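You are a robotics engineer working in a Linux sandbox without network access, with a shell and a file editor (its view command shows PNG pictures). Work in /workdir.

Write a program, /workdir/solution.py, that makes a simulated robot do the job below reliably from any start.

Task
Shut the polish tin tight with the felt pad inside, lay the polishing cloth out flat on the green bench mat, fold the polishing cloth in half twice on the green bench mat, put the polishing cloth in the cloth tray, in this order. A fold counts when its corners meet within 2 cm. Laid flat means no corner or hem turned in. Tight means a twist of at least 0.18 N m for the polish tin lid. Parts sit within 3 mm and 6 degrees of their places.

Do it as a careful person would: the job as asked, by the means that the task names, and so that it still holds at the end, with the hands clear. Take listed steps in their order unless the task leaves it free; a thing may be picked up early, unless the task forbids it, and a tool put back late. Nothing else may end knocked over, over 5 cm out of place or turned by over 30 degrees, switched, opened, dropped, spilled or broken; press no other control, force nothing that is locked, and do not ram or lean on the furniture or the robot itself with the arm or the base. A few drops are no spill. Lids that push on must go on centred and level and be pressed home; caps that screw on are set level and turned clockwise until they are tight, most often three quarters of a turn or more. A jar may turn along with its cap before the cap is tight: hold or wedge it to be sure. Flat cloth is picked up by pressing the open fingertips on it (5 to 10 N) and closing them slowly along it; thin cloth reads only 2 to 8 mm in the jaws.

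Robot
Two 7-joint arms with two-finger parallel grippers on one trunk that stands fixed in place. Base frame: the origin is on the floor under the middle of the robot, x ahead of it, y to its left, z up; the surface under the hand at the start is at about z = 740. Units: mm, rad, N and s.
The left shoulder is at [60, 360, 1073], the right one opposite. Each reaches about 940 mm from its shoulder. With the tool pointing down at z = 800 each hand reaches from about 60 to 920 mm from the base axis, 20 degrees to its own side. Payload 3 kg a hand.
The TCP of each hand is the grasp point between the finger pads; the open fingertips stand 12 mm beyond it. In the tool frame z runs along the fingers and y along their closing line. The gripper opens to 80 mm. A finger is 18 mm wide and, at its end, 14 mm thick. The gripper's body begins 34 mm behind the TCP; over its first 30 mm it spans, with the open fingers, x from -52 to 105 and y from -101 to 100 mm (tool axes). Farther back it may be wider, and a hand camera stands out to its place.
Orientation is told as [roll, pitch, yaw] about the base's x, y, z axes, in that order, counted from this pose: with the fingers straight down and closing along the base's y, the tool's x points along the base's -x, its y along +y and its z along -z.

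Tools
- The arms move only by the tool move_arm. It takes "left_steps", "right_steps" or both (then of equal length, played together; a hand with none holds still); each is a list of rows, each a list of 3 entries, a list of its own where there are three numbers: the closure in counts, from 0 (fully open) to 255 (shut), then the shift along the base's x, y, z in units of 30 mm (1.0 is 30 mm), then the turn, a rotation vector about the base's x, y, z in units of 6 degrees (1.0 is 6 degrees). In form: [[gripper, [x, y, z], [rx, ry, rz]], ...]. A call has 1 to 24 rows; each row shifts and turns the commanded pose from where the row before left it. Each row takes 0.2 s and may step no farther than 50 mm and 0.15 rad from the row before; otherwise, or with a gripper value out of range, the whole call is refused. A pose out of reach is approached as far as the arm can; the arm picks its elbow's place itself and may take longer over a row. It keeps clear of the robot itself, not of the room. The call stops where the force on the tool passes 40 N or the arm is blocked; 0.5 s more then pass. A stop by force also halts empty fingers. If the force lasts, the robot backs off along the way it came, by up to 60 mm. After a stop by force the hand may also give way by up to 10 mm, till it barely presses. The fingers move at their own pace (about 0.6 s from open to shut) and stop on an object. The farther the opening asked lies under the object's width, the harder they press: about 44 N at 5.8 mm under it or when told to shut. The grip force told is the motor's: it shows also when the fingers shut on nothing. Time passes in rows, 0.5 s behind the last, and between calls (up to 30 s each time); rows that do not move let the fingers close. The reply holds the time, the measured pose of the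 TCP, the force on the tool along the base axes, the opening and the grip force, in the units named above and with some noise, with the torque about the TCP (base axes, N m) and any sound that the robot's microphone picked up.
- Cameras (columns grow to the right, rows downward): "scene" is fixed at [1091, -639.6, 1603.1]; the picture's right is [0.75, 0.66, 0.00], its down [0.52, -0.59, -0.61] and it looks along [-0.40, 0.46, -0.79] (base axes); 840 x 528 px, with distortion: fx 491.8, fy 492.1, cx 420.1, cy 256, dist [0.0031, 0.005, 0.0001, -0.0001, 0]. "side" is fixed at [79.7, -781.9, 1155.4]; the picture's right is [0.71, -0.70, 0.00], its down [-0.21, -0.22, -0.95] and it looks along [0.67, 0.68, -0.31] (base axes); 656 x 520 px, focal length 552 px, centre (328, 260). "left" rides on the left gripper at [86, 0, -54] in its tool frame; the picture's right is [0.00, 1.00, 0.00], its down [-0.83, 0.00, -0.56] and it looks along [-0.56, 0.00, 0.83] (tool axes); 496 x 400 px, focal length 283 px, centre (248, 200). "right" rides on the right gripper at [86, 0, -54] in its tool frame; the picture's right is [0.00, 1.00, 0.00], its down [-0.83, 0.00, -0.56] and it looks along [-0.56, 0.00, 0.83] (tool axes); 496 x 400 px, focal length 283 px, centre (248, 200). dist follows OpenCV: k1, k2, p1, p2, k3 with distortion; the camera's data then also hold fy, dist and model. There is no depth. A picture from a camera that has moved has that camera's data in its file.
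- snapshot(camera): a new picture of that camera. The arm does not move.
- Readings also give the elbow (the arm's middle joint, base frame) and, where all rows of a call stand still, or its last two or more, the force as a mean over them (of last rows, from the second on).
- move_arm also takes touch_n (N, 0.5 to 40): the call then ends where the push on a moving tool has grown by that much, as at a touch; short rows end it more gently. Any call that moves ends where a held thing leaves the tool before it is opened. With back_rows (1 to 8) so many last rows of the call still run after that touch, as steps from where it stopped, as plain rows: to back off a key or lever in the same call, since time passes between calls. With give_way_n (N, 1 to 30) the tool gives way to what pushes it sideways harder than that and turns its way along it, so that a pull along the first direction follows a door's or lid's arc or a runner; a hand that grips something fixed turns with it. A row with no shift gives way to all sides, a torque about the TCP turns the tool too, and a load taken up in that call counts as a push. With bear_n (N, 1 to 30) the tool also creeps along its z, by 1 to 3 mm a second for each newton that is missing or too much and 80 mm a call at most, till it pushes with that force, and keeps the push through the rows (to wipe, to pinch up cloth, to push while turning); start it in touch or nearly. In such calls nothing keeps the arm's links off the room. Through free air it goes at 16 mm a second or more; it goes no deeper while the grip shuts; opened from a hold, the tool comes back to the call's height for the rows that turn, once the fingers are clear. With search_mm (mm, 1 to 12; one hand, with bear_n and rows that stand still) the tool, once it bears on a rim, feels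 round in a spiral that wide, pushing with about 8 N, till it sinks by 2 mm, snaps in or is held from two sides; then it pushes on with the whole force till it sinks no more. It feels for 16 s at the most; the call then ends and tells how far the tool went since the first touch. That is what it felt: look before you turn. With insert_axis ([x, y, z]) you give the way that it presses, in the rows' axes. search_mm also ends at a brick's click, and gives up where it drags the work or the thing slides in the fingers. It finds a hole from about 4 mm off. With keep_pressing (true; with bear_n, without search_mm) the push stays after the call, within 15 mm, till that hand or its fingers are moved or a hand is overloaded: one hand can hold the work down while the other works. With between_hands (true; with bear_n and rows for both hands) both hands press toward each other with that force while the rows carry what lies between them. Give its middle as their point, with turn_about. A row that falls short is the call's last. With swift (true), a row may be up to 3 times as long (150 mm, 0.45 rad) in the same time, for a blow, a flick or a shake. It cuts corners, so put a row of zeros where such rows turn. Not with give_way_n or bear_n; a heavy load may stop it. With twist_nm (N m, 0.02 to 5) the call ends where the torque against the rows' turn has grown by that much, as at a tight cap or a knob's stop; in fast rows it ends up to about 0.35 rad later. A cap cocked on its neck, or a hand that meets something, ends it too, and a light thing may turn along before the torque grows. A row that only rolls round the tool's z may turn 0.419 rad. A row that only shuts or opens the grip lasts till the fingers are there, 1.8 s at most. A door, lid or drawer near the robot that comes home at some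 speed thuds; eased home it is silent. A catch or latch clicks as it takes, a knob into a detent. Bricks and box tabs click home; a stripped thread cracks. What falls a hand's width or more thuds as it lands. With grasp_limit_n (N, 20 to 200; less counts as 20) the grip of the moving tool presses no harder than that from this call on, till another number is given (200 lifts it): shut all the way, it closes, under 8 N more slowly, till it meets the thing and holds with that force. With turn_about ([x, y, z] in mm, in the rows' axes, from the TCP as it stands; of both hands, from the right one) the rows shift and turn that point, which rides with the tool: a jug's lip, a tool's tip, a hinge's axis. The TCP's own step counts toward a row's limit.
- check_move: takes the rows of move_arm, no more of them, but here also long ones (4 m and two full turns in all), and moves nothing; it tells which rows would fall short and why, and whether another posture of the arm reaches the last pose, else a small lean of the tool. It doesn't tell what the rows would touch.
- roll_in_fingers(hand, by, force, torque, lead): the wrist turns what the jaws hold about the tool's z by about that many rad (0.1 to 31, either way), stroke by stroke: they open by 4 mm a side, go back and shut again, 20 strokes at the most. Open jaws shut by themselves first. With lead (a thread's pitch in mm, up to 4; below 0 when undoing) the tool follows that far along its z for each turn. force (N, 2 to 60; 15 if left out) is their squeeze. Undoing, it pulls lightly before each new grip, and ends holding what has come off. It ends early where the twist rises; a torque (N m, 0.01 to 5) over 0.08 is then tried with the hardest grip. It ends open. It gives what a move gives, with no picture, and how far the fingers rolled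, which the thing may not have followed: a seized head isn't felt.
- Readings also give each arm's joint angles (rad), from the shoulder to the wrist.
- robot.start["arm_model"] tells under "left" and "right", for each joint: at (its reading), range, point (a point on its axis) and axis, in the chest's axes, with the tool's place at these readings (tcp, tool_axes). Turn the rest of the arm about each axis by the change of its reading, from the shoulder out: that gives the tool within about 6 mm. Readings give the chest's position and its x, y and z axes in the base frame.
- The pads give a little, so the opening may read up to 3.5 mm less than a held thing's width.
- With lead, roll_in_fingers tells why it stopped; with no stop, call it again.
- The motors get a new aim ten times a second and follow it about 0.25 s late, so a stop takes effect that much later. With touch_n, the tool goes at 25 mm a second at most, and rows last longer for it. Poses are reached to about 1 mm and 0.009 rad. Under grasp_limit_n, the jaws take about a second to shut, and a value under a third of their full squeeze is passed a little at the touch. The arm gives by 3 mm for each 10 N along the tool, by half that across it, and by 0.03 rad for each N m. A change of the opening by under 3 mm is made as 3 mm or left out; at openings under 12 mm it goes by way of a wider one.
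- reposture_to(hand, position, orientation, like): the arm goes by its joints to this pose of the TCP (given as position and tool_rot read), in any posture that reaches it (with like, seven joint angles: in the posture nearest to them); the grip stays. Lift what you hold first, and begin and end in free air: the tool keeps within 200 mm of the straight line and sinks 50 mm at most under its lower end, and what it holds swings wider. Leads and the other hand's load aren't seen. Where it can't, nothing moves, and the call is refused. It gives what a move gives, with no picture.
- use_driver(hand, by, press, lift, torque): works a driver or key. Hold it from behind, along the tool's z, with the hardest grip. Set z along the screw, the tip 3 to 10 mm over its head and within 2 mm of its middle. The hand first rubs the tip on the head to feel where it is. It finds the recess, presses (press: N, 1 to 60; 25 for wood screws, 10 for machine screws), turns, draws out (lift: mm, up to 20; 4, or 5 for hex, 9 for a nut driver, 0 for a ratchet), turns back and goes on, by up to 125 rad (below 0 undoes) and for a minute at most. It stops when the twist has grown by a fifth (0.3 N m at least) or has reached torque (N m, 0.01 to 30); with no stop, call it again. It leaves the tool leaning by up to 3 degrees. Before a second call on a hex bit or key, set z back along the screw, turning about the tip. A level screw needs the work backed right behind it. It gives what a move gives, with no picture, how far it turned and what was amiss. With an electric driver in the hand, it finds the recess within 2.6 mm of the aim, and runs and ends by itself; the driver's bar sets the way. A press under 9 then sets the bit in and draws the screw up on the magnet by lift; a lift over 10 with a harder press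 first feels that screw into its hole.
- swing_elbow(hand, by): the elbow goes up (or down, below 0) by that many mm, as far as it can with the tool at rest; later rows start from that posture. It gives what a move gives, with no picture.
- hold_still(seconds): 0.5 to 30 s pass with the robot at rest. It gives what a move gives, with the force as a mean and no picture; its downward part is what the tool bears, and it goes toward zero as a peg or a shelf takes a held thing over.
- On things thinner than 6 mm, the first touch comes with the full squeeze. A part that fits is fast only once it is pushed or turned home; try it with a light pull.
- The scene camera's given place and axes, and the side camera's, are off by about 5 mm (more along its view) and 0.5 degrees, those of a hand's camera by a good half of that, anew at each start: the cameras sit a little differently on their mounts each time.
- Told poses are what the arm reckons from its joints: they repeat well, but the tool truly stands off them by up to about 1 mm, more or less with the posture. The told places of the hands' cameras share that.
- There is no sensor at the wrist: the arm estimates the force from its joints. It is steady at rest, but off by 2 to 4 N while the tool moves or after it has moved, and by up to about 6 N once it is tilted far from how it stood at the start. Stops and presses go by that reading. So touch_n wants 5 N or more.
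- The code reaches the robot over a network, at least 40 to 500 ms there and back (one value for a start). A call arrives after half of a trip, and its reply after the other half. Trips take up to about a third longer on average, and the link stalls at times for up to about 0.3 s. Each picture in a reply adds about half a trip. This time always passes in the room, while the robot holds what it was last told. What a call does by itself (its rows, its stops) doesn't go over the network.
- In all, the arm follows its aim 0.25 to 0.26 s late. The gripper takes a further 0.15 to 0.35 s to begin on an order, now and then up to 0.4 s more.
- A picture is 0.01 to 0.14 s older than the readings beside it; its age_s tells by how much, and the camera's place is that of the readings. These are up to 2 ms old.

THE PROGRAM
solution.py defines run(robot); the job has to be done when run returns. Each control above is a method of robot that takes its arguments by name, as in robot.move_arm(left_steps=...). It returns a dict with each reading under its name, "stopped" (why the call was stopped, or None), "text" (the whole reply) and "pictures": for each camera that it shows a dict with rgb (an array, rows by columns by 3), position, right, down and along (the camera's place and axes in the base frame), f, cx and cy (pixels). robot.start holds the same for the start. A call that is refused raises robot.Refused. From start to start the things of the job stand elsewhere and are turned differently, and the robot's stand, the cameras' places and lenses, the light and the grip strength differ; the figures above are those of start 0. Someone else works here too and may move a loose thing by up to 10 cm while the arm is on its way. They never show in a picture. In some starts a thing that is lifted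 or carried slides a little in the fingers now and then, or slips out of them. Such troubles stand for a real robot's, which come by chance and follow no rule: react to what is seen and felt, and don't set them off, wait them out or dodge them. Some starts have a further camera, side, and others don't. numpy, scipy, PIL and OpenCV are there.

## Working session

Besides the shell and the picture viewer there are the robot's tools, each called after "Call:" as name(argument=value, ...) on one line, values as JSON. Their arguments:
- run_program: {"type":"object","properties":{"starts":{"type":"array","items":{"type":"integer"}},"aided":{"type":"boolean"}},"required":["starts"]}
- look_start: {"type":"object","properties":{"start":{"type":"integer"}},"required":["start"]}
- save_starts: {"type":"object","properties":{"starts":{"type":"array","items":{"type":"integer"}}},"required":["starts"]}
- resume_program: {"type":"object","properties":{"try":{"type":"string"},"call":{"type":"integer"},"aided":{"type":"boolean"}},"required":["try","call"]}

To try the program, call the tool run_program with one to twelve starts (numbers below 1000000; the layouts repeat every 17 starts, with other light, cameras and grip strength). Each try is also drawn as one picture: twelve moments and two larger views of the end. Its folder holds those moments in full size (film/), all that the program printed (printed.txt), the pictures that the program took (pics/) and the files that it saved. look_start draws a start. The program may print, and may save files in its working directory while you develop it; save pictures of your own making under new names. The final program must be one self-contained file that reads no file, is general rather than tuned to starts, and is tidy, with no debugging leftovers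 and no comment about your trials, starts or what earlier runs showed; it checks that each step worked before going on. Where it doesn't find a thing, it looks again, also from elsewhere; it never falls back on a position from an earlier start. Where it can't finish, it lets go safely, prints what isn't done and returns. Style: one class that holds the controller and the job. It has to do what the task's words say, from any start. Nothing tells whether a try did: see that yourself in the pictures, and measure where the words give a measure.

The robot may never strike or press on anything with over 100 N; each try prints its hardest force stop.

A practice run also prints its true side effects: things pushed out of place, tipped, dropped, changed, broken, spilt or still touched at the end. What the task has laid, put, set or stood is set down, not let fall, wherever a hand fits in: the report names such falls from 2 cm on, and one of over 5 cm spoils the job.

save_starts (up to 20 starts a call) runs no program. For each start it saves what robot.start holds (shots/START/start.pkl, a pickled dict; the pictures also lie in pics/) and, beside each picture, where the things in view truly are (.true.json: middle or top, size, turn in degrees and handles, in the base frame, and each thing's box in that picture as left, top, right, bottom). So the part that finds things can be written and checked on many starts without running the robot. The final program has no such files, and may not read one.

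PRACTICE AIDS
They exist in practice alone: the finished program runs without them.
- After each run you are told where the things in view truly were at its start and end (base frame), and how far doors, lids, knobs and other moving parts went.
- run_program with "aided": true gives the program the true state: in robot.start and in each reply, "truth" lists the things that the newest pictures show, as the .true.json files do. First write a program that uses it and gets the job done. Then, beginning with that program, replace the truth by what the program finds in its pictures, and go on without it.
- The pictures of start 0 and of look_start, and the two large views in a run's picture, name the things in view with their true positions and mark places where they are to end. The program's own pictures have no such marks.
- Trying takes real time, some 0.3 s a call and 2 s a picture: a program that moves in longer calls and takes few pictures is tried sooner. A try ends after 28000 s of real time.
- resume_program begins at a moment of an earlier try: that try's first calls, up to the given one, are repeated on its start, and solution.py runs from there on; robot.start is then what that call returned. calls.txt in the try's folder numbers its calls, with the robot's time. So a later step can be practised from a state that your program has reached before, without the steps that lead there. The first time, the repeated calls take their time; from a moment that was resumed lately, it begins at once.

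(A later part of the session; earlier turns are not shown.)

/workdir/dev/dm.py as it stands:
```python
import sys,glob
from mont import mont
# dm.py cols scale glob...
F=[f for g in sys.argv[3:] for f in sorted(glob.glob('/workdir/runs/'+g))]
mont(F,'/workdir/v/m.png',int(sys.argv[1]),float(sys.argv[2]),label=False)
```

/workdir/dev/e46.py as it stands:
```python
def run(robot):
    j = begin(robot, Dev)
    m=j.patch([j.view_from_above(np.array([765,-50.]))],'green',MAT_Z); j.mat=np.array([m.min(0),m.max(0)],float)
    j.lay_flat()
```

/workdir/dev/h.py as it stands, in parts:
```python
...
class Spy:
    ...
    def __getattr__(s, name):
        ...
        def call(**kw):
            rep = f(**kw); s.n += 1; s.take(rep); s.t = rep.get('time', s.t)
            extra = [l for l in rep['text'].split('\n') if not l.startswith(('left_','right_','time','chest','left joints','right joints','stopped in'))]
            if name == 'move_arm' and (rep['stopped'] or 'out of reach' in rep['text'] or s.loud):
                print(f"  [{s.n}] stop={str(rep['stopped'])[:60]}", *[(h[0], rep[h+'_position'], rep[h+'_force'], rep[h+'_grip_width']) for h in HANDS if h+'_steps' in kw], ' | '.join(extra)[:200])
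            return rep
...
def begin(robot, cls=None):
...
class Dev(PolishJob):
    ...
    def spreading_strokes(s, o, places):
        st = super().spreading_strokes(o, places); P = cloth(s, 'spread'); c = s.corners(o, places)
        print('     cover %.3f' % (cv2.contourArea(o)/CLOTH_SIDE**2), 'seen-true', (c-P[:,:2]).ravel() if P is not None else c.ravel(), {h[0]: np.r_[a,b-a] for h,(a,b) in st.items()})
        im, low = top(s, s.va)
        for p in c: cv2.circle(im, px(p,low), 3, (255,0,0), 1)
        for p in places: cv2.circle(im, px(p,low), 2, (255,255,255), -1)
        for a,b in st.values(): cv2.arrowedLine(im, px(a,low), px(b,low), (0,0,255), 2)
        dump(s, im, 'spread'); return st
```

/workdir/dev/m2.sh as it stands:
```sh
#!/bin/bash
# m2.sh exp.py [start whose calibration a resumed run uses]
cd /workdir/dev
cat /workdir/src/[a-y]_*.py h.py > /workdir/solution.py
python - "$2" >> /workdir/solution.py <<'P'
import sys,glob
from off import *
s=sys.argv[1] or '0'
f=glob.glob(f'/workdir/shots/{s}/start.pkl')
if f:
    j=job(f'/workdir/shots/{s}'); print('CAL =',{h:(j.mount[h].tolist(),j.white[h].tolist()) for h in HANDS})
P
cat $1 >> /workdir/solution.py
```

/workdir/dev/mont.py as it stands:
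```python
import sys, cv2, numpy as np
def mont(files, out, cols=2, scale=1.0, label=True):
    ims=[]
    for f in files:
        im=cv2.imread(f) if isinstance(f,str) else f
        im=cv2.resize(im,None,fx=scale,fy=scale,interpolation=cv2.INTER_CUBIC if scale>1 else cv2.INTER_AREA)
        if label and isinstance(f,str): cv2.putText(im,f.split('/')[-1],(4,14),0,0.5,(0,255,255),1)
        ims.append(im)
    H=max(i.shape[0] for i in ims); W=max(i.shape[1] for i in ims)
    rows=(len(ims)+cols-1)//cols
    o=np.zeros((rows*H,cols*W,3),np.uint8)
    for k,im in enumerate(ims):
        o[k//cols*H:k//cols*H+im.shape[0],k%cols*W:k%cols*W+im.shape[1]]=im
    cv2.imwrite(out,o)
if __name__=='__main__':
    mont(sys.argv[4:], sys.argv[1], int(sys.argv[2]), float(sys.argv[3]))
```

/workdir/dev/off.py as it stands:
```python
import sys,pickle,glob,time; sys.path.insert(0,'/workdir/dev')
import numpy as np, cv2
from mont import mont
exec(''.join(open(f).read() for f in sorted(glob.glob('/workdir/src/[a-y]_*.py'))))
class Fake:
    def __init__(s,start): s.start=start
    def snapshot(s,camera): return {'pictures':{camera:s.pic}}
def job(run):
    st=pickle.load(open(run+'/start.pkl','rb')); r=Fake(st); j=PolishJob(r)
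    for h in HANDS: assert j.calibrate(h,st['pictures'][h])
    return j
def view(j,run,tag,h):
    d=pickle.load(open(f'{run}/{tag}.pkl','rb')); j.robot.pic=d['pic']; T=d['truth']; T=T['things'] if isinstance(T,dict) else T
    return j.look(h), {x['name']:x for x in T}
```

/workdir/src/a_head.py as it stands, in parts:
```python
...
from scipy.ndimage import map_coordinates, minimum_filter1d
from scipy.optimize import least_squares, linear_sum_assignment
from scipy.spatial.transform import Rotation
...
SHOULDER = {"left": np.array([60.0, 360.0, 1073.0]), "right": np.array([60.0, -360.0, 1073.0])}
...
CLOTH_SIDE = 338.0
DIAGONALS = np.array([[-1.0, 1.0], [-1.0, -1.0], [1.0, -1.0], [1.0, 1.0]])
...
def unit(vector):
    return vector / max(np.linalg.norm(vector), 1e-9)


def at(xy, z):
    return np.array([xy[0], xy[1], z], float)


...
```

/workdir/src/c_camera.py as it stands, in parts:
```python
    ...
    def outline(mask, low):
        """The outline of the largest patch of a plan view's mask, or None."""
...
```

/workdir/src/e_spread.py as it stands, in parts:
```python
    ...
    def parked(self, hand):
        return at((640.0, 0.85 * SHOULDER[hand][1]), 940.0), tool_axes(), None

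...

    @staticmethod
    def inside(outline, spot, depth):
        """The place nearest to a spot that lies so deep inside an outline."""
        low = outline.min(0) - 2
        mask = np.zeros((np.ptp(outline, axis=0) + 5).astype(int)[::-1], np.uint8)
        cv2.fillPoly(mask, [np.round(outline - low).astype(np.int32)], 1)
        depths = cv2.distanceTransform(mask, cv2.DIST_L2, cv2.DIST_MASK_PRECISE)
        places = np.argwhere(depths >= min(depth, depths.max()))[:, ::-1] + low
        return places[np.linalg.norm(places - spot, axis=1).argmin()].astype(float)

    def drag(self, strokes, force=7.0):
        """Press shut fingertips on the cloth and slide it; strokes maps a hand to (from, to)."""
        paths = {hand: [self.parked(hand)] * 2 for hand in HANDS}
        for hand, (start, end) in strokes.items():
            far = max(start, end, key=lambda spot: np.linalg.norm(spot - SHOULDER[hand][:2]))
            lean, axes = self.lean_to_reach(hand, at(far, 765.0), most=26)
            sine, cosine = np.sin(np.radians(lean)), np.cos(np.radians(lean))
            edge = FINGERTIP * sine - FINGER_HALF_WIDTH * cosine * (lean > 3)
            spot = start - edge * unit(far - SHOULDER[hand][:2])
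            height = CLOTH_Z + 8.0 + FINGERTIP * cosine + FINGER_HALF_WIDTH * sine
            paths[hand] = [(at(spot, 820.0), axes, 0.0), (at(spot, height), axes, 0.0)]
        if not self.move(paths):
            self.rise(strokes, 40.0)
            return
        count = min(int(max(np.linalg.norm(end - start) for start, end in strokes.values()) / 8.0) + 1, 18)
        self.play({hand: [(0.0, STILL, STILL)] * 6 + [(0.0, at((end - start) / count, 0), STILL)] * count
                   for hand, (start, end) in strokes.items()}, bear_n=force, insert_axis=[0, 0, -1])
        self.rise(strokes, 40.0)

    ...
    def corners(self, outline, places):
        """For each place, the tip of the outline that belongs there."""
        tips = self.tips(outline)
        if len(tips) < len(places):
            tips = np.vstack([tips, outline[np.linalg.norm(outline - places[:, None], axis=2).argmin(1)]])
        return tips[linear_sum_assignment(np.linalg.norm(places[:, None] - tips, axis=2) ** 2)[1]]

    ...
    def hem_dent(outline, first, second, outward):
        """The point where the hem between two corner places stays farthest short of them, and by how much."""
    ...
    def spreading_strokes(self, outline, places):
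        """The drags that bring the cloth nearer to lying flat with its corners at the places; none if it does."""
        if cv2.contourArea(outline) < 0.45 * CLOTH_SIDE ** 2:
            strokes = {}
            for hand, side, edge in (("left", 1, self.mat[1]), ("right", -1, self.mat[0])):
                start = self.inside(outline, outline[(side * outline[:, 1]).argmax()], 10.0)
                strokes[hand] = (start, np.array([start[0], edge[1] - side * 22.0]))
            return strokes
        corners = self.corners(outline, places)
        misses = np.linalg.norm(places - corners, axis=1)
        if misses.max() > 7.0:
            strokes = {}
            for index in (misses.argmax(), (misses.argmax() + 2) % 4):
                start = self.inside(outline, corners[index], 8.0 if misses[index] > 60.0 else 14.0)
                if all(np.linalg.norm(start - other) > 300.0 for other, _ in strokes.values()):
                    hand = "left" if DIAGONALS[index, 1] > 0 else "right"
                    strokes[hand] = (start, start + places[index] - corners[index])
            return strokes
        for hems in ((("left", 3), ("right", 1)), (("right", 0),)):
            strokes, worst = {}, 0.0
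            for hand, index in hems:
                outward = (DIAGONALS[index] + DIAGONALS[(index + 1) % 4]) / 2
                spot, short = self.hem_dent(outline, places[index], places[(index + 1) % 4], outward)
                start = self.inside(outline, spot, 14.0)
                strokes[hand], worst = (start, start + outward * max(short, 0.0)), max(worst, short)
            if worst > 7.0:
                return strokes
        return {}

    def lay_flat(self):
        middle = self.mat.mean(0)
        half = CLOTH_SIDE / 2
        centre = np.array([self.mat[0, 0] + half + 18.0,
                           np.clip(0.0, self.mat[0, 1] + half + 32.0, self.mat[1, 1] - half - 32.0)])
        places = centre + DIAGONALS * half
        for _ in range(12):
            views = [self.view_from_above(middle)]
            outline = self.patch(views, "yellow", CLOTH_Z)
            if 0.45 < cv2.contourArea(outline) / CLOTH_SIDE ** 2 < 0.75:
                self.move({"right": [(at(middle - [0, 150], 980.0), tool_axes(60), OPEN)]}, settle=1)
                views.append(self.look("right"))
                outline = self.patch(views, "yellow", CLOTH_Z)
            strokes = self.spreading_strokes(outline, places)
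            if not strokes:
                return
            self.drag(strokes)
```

View /workdir/v/m.png

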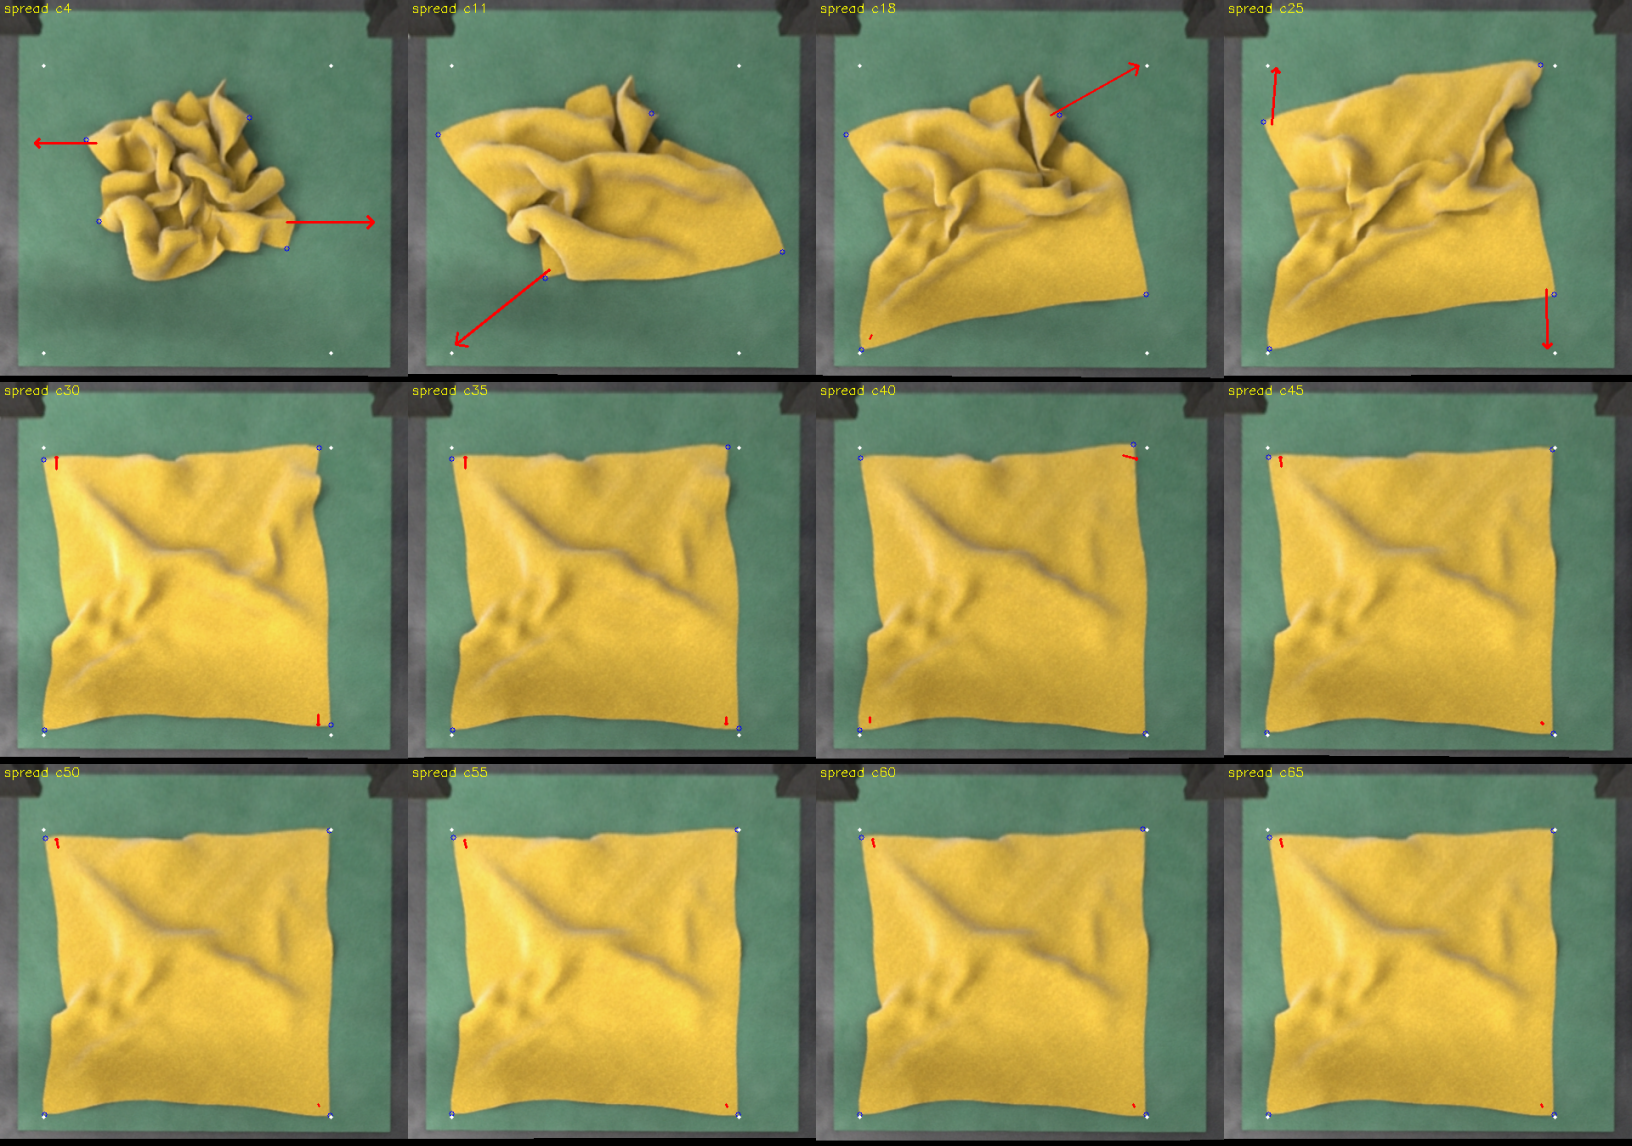

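```bash
cd /workdir/src; python - <<'E'
s=open('e_spread.py').read()
a=s.index("        corners = self.corners(outline, places)\n        misses"); b=s.index("    def lay_flat")
s=s[:a]+'''        faults = []
        for index, corner in enumerate(self.corners(outline, places)):
            miss = places[index] - corner
            start = self.inside(outline, corner, 8.0 if np.linalg.norm(miss) > 60.0 else 14.0)
            faults.append((np.linalg.norm(miss), start, miss))
        if max(size for size, _, _ in faults) < 25.0:
            for index in (0, 1, 3):
                outward = (DIAGONALS[index] + DIAGONALS[(index + 1) % 4]) / 2
                spot, short = self.hem_dent(outline, places[index], places[(index + 1) % 4], outward)
                faults.append((short, self.inside(outline, spot, 14.0), outward * short))
        strokes = {}
        for size, start, miss in sorted(faults, key=lambda fault: -fault[0]):
            hand = "left" if start[1] + miss[1] > places[:, 1].mean() else "right"
            clear = all(hand != other and np.linalg.norm(start - stroke[0]) > 280.0 for other, stroke in strokes.items())
            if clear and size > (4.0 if strokes else 7.0):
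                strokes[hand] = (start, start + miss)
        return strokes

'''+s[b:]
s=s.replace('''            far = max(start, end, key=lambda spot: np.linalg.norm(spot - SHOULDER[hand][:2]))
''','''            far = max(start, end, key=lambda spot: np.linalg.norm(spot - SHOULDER[hand][:2]))
''')
s=s.replace('''            if clear and size > (4.0 if strokes else 7.0):
''','''            if clear and size > (4.0 if strokes else 7.0):
                if size < 25.0:
                    start = start - [max(np.linalg.norm(start + miss - SHOULDER[hand][:2]) - 864.0, 0.0), 0.0]
''')
open('e_spread.py','w').write(s)
E
cd ../dev; sed -i "s/' | '.join(extra)\[:200\])/' | '.join(extra)[:200].replace('out of reach, approached as far as the arm can','OOR'))/" h.py;  ./m2.sh e46.py
```

```text
(no output)
```

Call:
run_program(starts=[0,1,2], aided=true)

```text
start 0: the program ran to its end; ended at 100 s after 55 calls; force stops 0; side effects: none; picture: runs/056_start0/film.png
truly, at the start (base frame, mm): polish tin middle [675.0, 250.0, 760.0], turned -78.0 degrees; felt pad middle [795.0, 379.0, 746.0], turned -65.0 degrees; polish tin lid middle [816.0, 239.0, 746.0], turned -101.0 degrees; polishing cloth middle [765.0, -29.0, 759.0], its own corners [[660.0, 30.0, 745.0], [696.0, -147.0, 745.0], [853.0, -97.0, 745.0], [822.0, 87.0, 745.0]], 33% lying open; green bench mat top [765.0, -50.0, 744.0], turned -90.0 degrees; cloth tray top [765.0, -415.0, 744.0], turned -90.0 degrees; cloth tray middle [765.0, -415.0, 755.0], turned -90.0 degrees
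truly, at the end (base frame, mm): polish tin middle [675.0, 250.0, 760.0], turned -78.0 degrees; felt pad middle [795.0, 379.0, 746.0], turned -65.0 degrees; polish tin lid middle [816.0, 239.0, 746.0], turned -101.0 degrees; polishing cloth middle [742.0, -30.0, 745.0], its own corners [[569.0, 142.0, 745.0], [573.0, -198.0, 745.0], [910.0, -198.0, 745.0], [908.0, 136.0, 745.0]], 99% lying open; green bench mat top [765.0, -50.0, 744.0], turned -90.0 degrees; cloth tray top [765.0, -415.0, 744.0], turned -90.0 degrees

start 1: the program ran to its end; ended at 113 s after 55 calls; force stops 0; side effects: none; picture: runs/056_start1/film.png
truly, at the start (base frame, mm): polish tin middle [687.0, 235.0, 760.0], turned -112.0 degrees; felt pad middle [807.0, 321.0, 746.0], turned -122.0 degrees; polish tin lid middle [805.0, 237.0, 746.0], turned -76.0 degrees; polishing cloth middle [765.0, -29.0, 759.0], its own corners [[660.0, 30.0, 745.0], [696.0, -147.0, 745.0], [853.0, -96.0, 745.0], [822.0, 88.0, 745.0]], 33% lying open; green bench mat top [765.0, -50.0, 744.0], turned -90.0 degrees; cloth tray top [765.0, -415.0, 744.0], turned -90.0 degrees
truly, at the end (base frame, mm): polish tin middle [687.0, 235.0, 760.0], turned -112.0 degrees; felt pad middle [807.0, 321.0, 746.0], turned -122.0 degrees; polish tin lid middle [805.0, 237.0, 746.0], turned -76.0 degrees; polishing cloth middle [742.0, -31.0, 745.0], its own corners [[571.0, 144.0, 745.0], [572.0, -197.0, 745.0], [910.0, -200.0, 745.0], [908.0, 133.0, 745.0]], 100% lying open; green bench mat top [765.0, -50.0, 744.0], turned -90.0 degrees; cloth tray top [765.0, -415.0, 744.0], turned -90.0 degrees

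start 2: the program ran to its end; ended at 125 s after 64 calls; force stops 1, the hardest at 40 N; side effects: none; picture: runs/056_start2/film.png
truly, at the start (base frame, mm): polish tin middle [633.0, 241.0, 760.0], turned -107.0 degrees; felt pad middle [719.0, 248.0, 746.0], turned -114.0 degrees; polish tin lid middle [827.0, 230.0, 746.0], turned -102.0 degrees; polishing cloth middle [765.0, -29.0, 759.0], its own corners [[660.0, 30.0, 745.0], [696.0, -147.0, 745.0], [853.0, -96.0, 745.0], [822.0, 88.0, 745.0]], 33% lying open; green bench mat top [765.0, -50.0, 744.0], turned -90.0 degrees; cloth tray top [765.0, -415.0, 744.0], turned -90.0 degrees; cloth tray middle [765.0, -415.0, 755.0], turned -90.0 degrees
truly, at the end (base frame, mm): polish tin middle [633.0, 241.0, 760.0], turned -107.0 degrees; felt pad middle [719.0, 248.0, 746.0], turned -114.0 degrees; polish tin lid middle [827.0, 230.0, 746.0], turned -102.0 degrees; polishing cloth middle [884.0, -199.0, 759.0], its own corners [[886.0, -114.0, 745.0], [708.0, -148.0, 745.0], [930.0, -232.0, 745.0], [939.0, -75.0, 745.0]], 33% lying open; green bench mat top [765.0, -50.0, 744.0], turned -90.0 degrees; cloth tray top [765.0, -415.0, 744.0], turned -90.0 degrees; cloth tray middle [765.0, -415.0, 755.0], turned -90.0 degrees
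```

```bash
cd /workdir/dev; for s in 0 1 2; do grep -h TRUE ../runs/056_start$s/log.txt | tail -n +5; grep -c OOR ../runs/056_start$s/log.txt; done;  python dm.py 6 0.6 '056_start0/d0[3-9]*.png' '056_start1/d0[3-9]*.png' '056_start2/d0[3-9]*.png'
```

```text
  [30 t=56.5] spread TRUE (577,137,1) (582,-198,1) (909,-189,1) (896,136,1) open 0.9 top 771.0
  [35 t=66.2] spread TRUE (569,142,1) (582,-198,1) (914,-190,1) (896,136,1) open 0.94 top 766.0
  [40 t=74.8] spread TRUE (565,144,1) (582,-198,1) (910,-197,1) (898,135,1) open 0.96 top 761.0
  [45 t=83.1] spread TRUE (567,145,1) (573,-198,1) (910,-198,1) (908,135,1) open 0.99 top 761.0
  [50 t=91.8] spread TRUE (567,145,1) (573,-198,1) (910,-198,1) (908,136,1) open 0.99 top 761.0
  [55 t=99.9] spread TRUE (569,142,1) (573,-198,1) (910,-198,1) (908,136,1) open 0.99 top 761.0
1
  [30 t=64.4] spread TRUE (578,137,1) (596,-197,1) (907,-176,2) (904,139,1) open 0.85 top 776.0
  [35 t=74.9] spread TRUE (576,142,1) (597,-194,1) (916,-200,2) (903,132,1) open 0.92 top 761.0
  [40 t=84.7] spread TRUE (577,143,1) (575,-195,1) (913,-200,1) (909,132,1) open 0.97 top 761.0
  [45 t=93.3] spread TRUE (569,146,1) (575,-195,1) (911,-201,1) (908,132,1) open 1.0 top 761.0
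  [50 t=103.0] spread TRUE (569,146,1) (572,-196,1) (910,-200,1) (908,133,1) open 1.0 top 761.0
  [55 t=112.3] spread TRUE (571,144,1) (572,-197,1) (910,-200,1) (908,133,1) open 1.0 top 761.0
1
  [32 t=59.9] spread TRUE (580,136,1) (639,-199,1) (869,-135,1) (849,140,1) open 0.74 top 776.0
  [37 t=69.9] spread TRUE (580,136,1) (598,-199,1) (869,-134,1) (895,137,1) open 0.84 top 776.0
  [42 t=81.0] spread TRUE (886,-114,1) (708,-148,1) (930,-232,1) (939,-75,1) open 0.33 top 793.0
  [46 t=87.8] spread TRUE (886,-114,1) (708,-148,1) (930,-232,1) (939,-75,1) open 0.33 top 793.0
  [50 t=95.8] spread TRUE (886,-114,1) (708,-148,1) (930,-232,1) (939,-75,1) open 0.33 top 793.0
  [54 t=104.1] spread TRUE (886,-114,1) (708,-148,1) (930,-232,1) (939,-75,1) open 0.33 top 793.0
  [58 t=111.6] spread TRUE (886,-114,1) (708,-148,1) (930,-232,1) (939,-75,1) open 0.33 top 793.0
  [62 t=119.8] spread TRUE (886,-114,1) (708,-148,1) (930,-232,1) (939,-75,1) open 0.33 top 793.0
7
```

View /workdir/v/m.png

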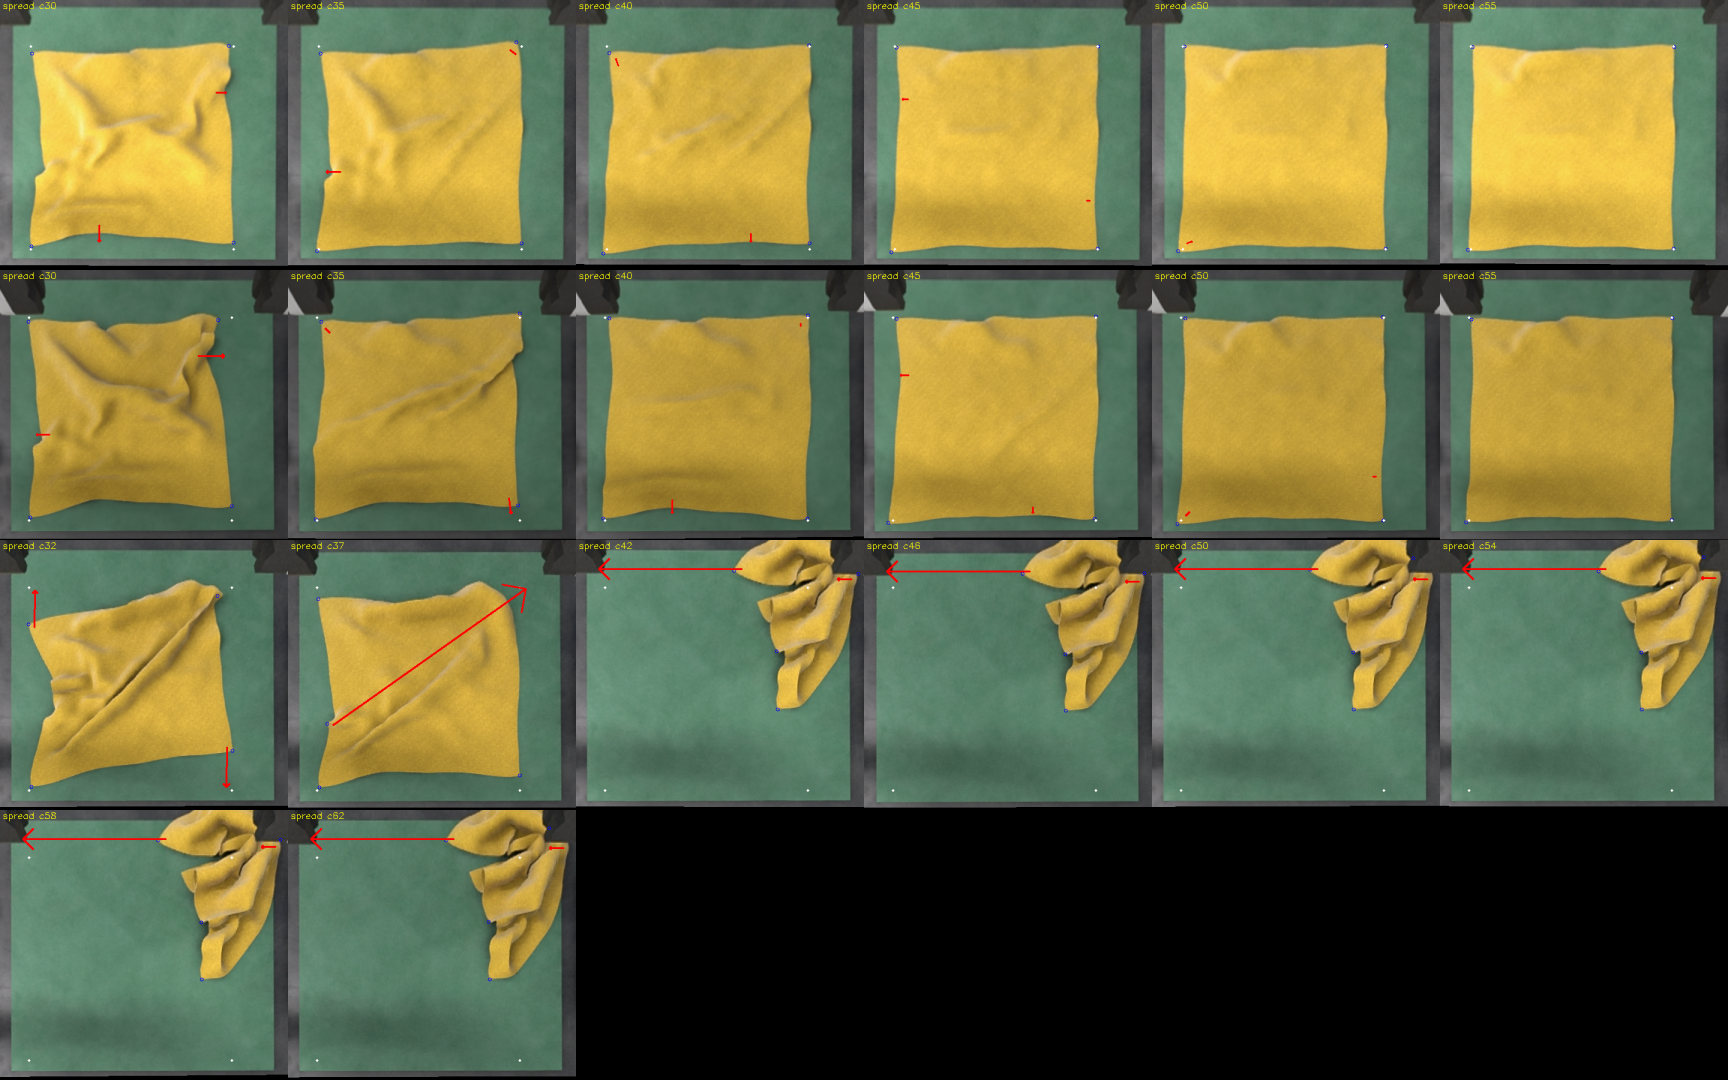

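```bash
cd /workdir/dev; head -14 ../runs/056_start2/log.txt | cut -c1-330; python - <<'E'
import cv2,glob
from mont import mont
F=sorted(glob.glob('/workdir/runs/056_start2/d0[1-3]*.png'))
mont([cv2.imread(f)[30:250,240:460] for f in F],'../v/m.png',5,1.6)
E
```

```text
  [4 t=5.4] spread TRUE (660,30,1) (696,-147,1) (853,-96,1) (822,88,1) open 0.33 top 794.0
     cover 0.311 seen-true [66.  46.5 -1.2  1.2 -3.8 -4.5  0.4  3.5] {'l': array([818.,  79.,   0.,  72.]), 'r': array([ 728., -145.,    0., -102.])}
  [11 t=19.4] spread TRUE (660,30,1) (694,-255,1) (854,-96,1) (830,153,1) open 0.52 top 795.0
     cover 0.496 seen-true [-1.3  0.7  0.4 -0.4 -1.8  0.5 -0.5  2.4] {'l': array([669. ,  25. , -86.7, 110.3])}
  [18 t=33.6] spread TRUE (580,133,1) (642,-203,1) (854,-96,1) (830,153,1) open 0.65 top 783.0
     cover 0.617 seen-true [-1.2  0.9 -0.8  0.7 -2.8  0.5 -0.6  1.4] {'r': array([ 851. ,  -84. ,   58.8, -101.5]), 'l': array([595. , 122. ,  -6.8,   7.1])}
  [20] stop=stopped in row 12 (right hand): the force on the tool passed ('l', [593.6, 122.0, 758.1], [-1.3, -1.3, 2.2], 0.0) ('r', [869.5, -111.3, 758.9], [-1.7, 0.1, 5.4], 0.0) stops so far: 1, the hardest at 40 N
  [25 t=45.4] spread TRUE (580,133,1) (642,-203,1) (849,-94,1) (830,153,1) open 0.66 top 780.0
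     cover 0.626 seen-true [ -2.2   0.9  -0.7   0.7   5.4 -17.4  -2.6   2.5] {'r': array([ 851. , -100. ,   55.6,  -85.6]), 'l': array([595. , 122. ,  -5.8,   7.1])}
  [32 t=59.9] spread TRUE (580,136,1) (639,-199,1) (869,-135,1) (849,140,1) open 0.74 top 776.0
     cover 0.716 seen-true [ -2.2   0.9  -0.9   0.8  27.2 -38.5  -0.4   2.4] {'r': array([ 644. , -189. ,  -66.1,    1.2]), 'l': array([844. , 132. ,  61.4,  -1.4])}
  [34] stop=None ('l', [898.7, 130.1, 760.3], [-3.7, -0.9, 5.7], 0.0) ('r', [588.7, -189.1, 757.7], [4.7, 0.1, 8.9], 0.0) left hand OOR: row 14 (row 14: the arm is stretched; short by 2.0 mm and 0.0 rad) | stops so far: 1, the hardest at 40 N
  [37 t=69.9] spread TRUE (580,136,1) (598,-199,1) (869,-134,1) (895,137,1) open 0.84 top 776.0
     cover 0.828 seen-true [  -3.2    0.9   -0.9    1.8 -185.6  258.4   -4.1    2.2] {'r': array([ 681. ,  114. ,  226.6, -321.4])}
```

View /workdir/v/m.png

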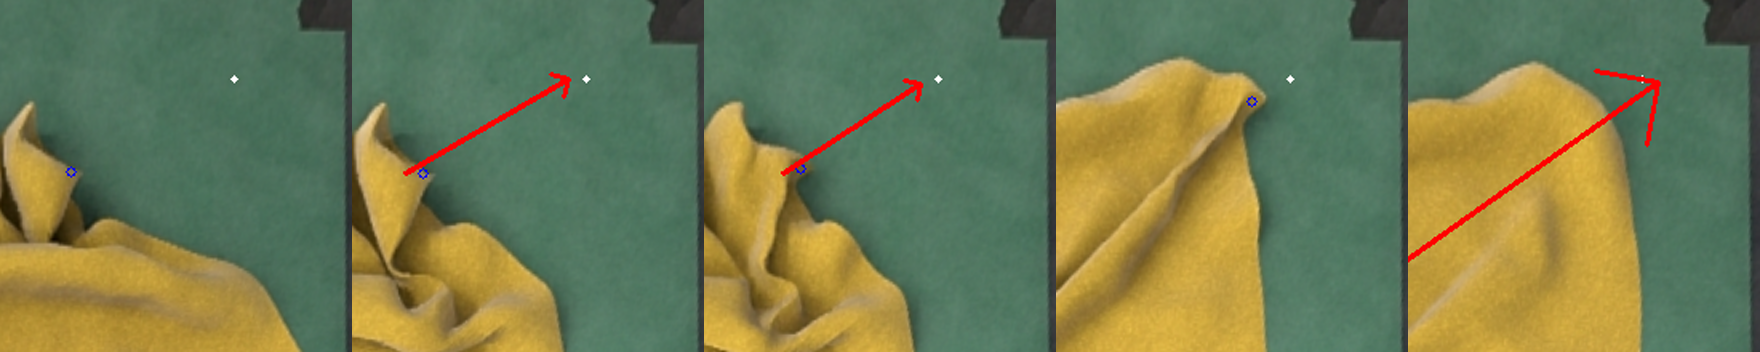

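```bash
cd /workdir/src; python - <<'E'
s=open('e_spread.py').read()
s=s.replace('''            paths[hand] = [(at(spot, 820.0), axes, 0.0), (at(spot, height), axes, 0.0)]
''','''            slant = unit(end - start) * 30.0 * (np.linalg.norm(end - start) > 60.0)
            paths[hand] = [(at(spot + slant, 820.0), axes, 0.0), (at(spot + slant, height + 25.0), axes, 0.0),
                           (at(spot, height), axes, 0.0)]
''').replace("[self.parked(hand)] * 2 for","[self.parked(hand)] * 3 for")
a=s.index("    @staticmethod\n    def tips"); b=s.index("    @staticmethod\n    def hem_dent")
s=s[:a]+'''    @staticmethod
    def corner(outline, place, bluntest=112.0):
        """The sharp tip of an outline that is nearest to a place and on that side of the cloth, or None."""
        back, ahead = np.roll(outline, 9, axis=0) - outline, np.roll(outline, -9, axis=0) - outline
        winding = np.sign(cv2.contourArea(outline, True))
        angles = np.degrees(np.arctan2(winding * (ahead[:, 0] * back[:, 1] - ahead[:, 1] * back[:, 0]),
                                       (ahead * back).sum(1))) % 360.0
        spokes = outline - outline.mean(0)
        facing = spokes @ unit(place - outline.mean(0)) > 0.75 * np.linalg.norm(spokes, axis=1)
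        tips = np.flatnonzero(facing & (angles < bluntest) & (angles <= minimum_filter1d(angles, 19, mode="wrap")))
        if not len(tips):
            return None
        best = tips[np.linalg.norm(outline[tips] - place, axis=1).argmin()]
        return (outline[best] - unit(back[best] + ahead[best])).astype(float)

'''+s[b:]
a=s.index("        faults = []\n"); b=s.index("        if max(size for")
s=s[:a]+'''        faults, tucked = [], []
        for place, diagonal in zip(places, DIAGONALS):
            outermost = outline[(outline @ diagonal).argmax()]
            corner = self.corner(outline, place, 112.0 if cover > 0.78 else 130.0)
            if cover > 0.78 and (corner is None or (outermost - corner) @ unit(diagonal) > 15.0):
                tucked.append((place, unit(diagonal), (place - outermost) @ unit(diagonal)))
                continue
            corner = outermost if corner is None else corner
            miss = place - corner
            start = self.inside(outline, corner, 6.0 if np.linalg.norm(miss) > 60.0 else 14.0)
            faults.append((np.linalg.norm(miss), start, miss))
        if tucked and all(size < 25.0 for size, _, _ in faults):
            place, outward, flap = tucked[0]
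            start = place - outward * (2.0 * flap + 35.0)
            return {"left" if outward[1] > 0 else "right": (start, start - outward * (2.0 * flap + 25.0))}
'''+s[b:]
s=s.replace('''        if cv2.contourArea(outline) < 0.45 * CLOTH_SIDE ** 2:
''','''        cover = cv2.contourArea(outline) / CLOTH_SIDE ** 2
        if cover < 0.45:
''')
open('e_spread.py','w').write(s)
s=open('a_head.py').read().replace(', linear_sum_assignment',''); open('a_head.py','w').write(s)
s=open('../dev/h.py').read()
s=s.replace("c = s.corners(o, places)","c = np.array([q if (q := s.corner(o, p, 130)) is not None else [0,0] for p in places])")
open('../dev/h.py','w').write(s)
E
cd ../dev; cat > e47.py <<'E'
def run(robot):
    j = begin(robot, Dev); j.mat=np.array([[554,-269],[975,172.]])
    j.lay_flat()
E
./m2.sh e47.py 2
```

```text
(no output)
```

Call:
resume_program(try="056_start2", call=37, aided=true)

```text
start 2: the program ran to its end; ended at 157 s after 51 calls; force stops 1, the hardest at 40 N; side effects: none; picture: runs/057_start2/film.png
truly, at the start (base frame, mm): polish tin middle [633.0, 241.0, 760.0], turned -107.0 degrees; felt pad middle [719.0, 248.0, 746.0], turned -114.0 degrees; polish tin lid middle [827.0, 230.0, 746.0], turned -102.0 degrees; polishing cloth middle [765.0, -29.0, 759.0], its own corners [[660.0, 30.0, 745.0], [696.0, -147.0, 745.0], [853.0, -96.0, 745.0], [822.0, 88.0, 745.0]], 33% lying open; green bench mat top [765.0, -50.0, 744.0], turned -90.0 degrees; cloth tray top [765.0, -415.0, 744.0], turned -90.0 degrees; cloth tray middle [765.0, -415.0, 755.0], turned -90.0 degrees
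truly, at the end (base frame, mm): polish tin middle [633.0, 241.0, 760.0], turned -107.0 degrees; felt pad middle [719.0, 248.0, 746.0], turned -114.0 degrees; polish tin lid middle [827.0, 230.0, 746.0], turned -102.0 degrees; polishing cloth middle [754.0, -31.0, 748.0], its own corners [[577.0, 139.0, 745.0], [607.0, -203.0, 745.0], [941.0, -160.0, 747.0], [905.0, 132.0, 745.0]], 90% lying open; green bench mat top [765.0, -50.0, 744.0], turned -90.0 degrees; cloth tray top [765.0, -415.0, 744.0], turned -90.0 degrees; cloth tray middle [765.0, -415.0, 755.0], turned -90.0 degrees
```

```bash
cd /workdir/dev; grep -h -v cover ../runs/057_start2/log.txt | cut -c1-200; python dm.py 6 0.6 '057_start2/d*.png'
```

```text
  [2 t=70.9] spread TRUE (580,136,1) (598,-199,1) (869,-134,1) (895,137,1) open 0.84 top 776.0
  [7 t=81.0] spread TRUE (580,140,1) (574,-198,1) (869,-139,1) (905,135,1) open 0.91 top 775.0
  [12 t=91.8] spread TRUE (580,140,1) (584,-199,1) (858,-126,1) (905,132,1) open 0.8 top 785.0
  [17 t=102.9] spread TRUE (577,139,1) (607,-203,1) (941,-160,3) (905,132,1) open 0.9 top 774.0
  [18] stop=None ('l', [640.0, 306.3, 939.1], [0.9, -1.1, 0.6], 0.0) ('r', [910.8, -144.2, 833.0], [-1.4, 0.2, -0.1], 0.0) right hand OOR: row 8 (row 8: the arm is stretched; short by 22.0 mm and 0.03
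  [21 t=109.6] spread TRUE (577,139,1) (607,-203,1) (941,-160,3) (905,132,1) open 0.9 top 774.0
  [22] stop=None ('l', [640.3, 305.9, 939.8], [0.6, -0.9, -0.1], 0.0) ('r', [911.9, -146.6, 830.6], [-0.5, 0.8, 0.0], 0.0) right hand OOR: row 8 (row 8: the arm is stretched; short by 18.0 mm and 0.03
  [25 t=115.5] spread TRUE (577,139,1) (607,-203,1) (941,-160,3) (905,132,1) open 0.9 top 774.0
  [26] stop=None ('l', [640.1, 306.6, 940.1], [-0.6, 0.6, -0.4], 0.0) ('r', [910.5, -144.8, 834.2], [0.7, 0.7, 0.9], 0.0) right hand OOR: row 8 (row 8: the arm is stretched; short by 22.0 mm and 0.035
  [29 t=121.5] spread TRUE (577,139,1) (607,-203,1) (941,-160,3) (905,132,1) open 0.9 top 774.0
  [30] stop=None ('l', [640.0, 306.5, 940.1], [-0.7, -0.7, 0.7], 0.0) ('r', [910.4, -143.9, 833.3], [0.6, 1.8, 0.3], 0.0) right hand OOR: row 8 (row 8: the arm is stretched; short by 23.0 mm and 0.035
  [33 t=127.3] spread TRUE (577,139,1) (607,-203,1) (941,-160,3) (905,132,1) open 0.9 top 774.0
  [34] stop=None ('l', [640.5, 306.1, 940.0], [-0.7, -0.8, 0.0], 0.0) ('r', [910.6, -145.4, 833.6], [0.3, 1.4, 0.0], 0.0) right hand OOR: row 8 (row 8: the arm is stretched; short by 22.0 mm and 0.035
  [37 t=133.2] spread TRUE (577,139,1) (607,-203,1) (941,-160,3) (905,132,1) open 0.9 top 774.0
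  [38] stop=None ('l', [588.8, 126.0, 819.6], [-1.2, -0.5, 1.2], 0.0) ('r', [910.9, -143.9, 832.9], [1.4, 0.3, -0.6], 0.0) right hand OOR: row 8 (row 8: the arm is stretched; short by 21.0 mm and 0.03
  [41 t=139.9] spread TRUE (577,139,1) (607,-203,1) (941,-160,3) (905,132,1) open 0.9 top 774.0
  [42] stop=None ('l', [589.6, 127.6, 819.9], [0.5, -0.4, 0.5], 0.0) ('r', [910.5, -143.9, 835.4], [0.1, 0.2, -0.2], 0.0) right hand OOR: row 8 (row 8: the arm is stretched; short by 23.0 mm and 0.052
  [45 t=147.3] spread TRUE (577,139,1) (607,-203,1) (941,-160,3) (905,132,1) open 0.9 top 774.0
  [46] stop=None ('l', [589.2, 126.1, 819.6], [-0.3, 0.6, 0.4], 0.0) ('r', [911.7, -144.7, 833.9], [0.2, -0.5, 0.1], 0.0) right hand OOR: row 8 (row 8: the arm is stretched; short by 21.0 mm and 0.035
  [49 t=153.7] spread TRUE (577,139,1) (607,-203,1) (941,-160,3) (905,132,1) open 0.9 top 774.0
  [50] stop=None ('l', [640.3, 305.4, 939.7], [0.8, 0.4, 0.2], 0.0) ('r', [910.5, -144.8, 832.2], [-0.6, -0.1, 0.3], 0.0) right hand OOR: row 8 (row 8: the arm is stretched; short by 19.0 mm and 0.035
```

View /workdir/v/m.png

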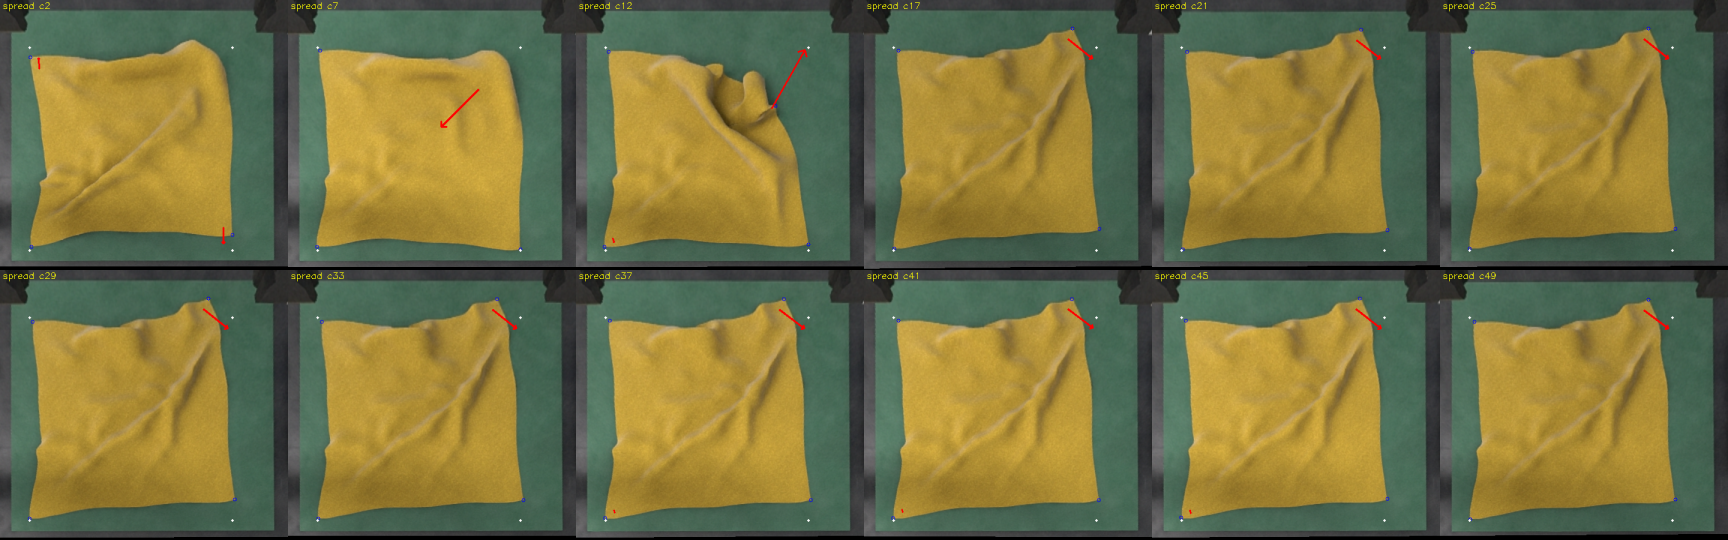

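```bash
cd /workdir/src; python - <<'E'
s=open('e_spread.py').read()
a=s.index("    @staticmethod\n    def inside"); b=s.index("    def drag(")
s=s[:a]+'''    @staticmethod
    def stroke(hand, outline, spot, shift, depth):
        """A drag by a shift, begun as near to a spot as the depth inside the outline and the hand's reach allow."""
        low = outline.min(0) - 2
        mask = np.zeros((np.ptp(outline, axis=0) + 5).astype(int)[::-1], np.uint8)
        cv2.fillPoly(mask, [np.round(outline - low).astype(np.int32)], 1)
        depths = cv2.distanceTransform(mask, cv2.DIST_L2, cv2.DIST_MASK_PRECISE)
        starts = np.argwhere(depths >= min(depth, depths.max()))[:, ::-1] + low
        stretch = np.linalg.norm([starts - SHOULDER[hand][:2], starts + shift - SHOULDER[hand][:2]], axis=2).max(0)
        start = starts[(np.linalg.norm(starts - spot, axis=1) + 10.0 * (stretch - DRAG_REACH).clip(0)).argmin()]
        return start, start + shift

'''+s[b:]
s=s.replace('''                start = self.inside(outline, outline[(side * outline[:, 1]).argmax()], 10.0)
                strokes[hand] = (start, np.array([start[0], edge[1] - side * 22.0]))
''','''                tip = outline[(side * outline[:, 1]).argmax()]
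                strokes[hand] = self.stroke(hand, outline, tip, np.array([0.0, edge[1] - side * 11.0 - tip[1]]), 10.0)
''')
s=s.replace('''            miss = place - corner
            start = self.inside(outline, corner, 6.0 if np.linalg.norm(miss) > 60.0 else 14.0)
            faults.append((np.linalg.norm(miss), start, miss))
''','''            faults.append((np.linalg.norm(place - corner), corner, place - corner))
''')
s=s.replace("faults.append((short, self.inside(outline, spot, 14.0), outward * short))","faults.append((short, spot, outward * short))")
a=s.index("        for size, start, miss in sorted"); b=s.index("    def lay_flat")
s=s[:a]+'''        for size, spot, miss in sorted(faults, key=lambda fault: -fault[0]):
            hand = "left" if spot[1] + miss[1] > places[:, 1].mean() else "right"
            clear = hand not in strokes and all(np.linalg.norm(spot - start) > 300.0 for start, _ in strokes.values())
            if clear and size > (4.5 if strokes else 7.0):
                strokes[hand] = self.stroke(hand, outline, spot, miss, 6.0 if size > 60.0 else 14.0)
        return strokes

'''+s[b:]
s=s.replace("for _ in range(12):","for _ in range(16):")
open('e_spread.py','w').write(s)
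s=open('a_head.py').read().replace('STILL = ','DRAG_REACH = 866.0\nSTILL = '); open('a_head.py','w').write(s)
E
cd ../dev; ./m2.sh e46.py
```

```text
(no output)
```

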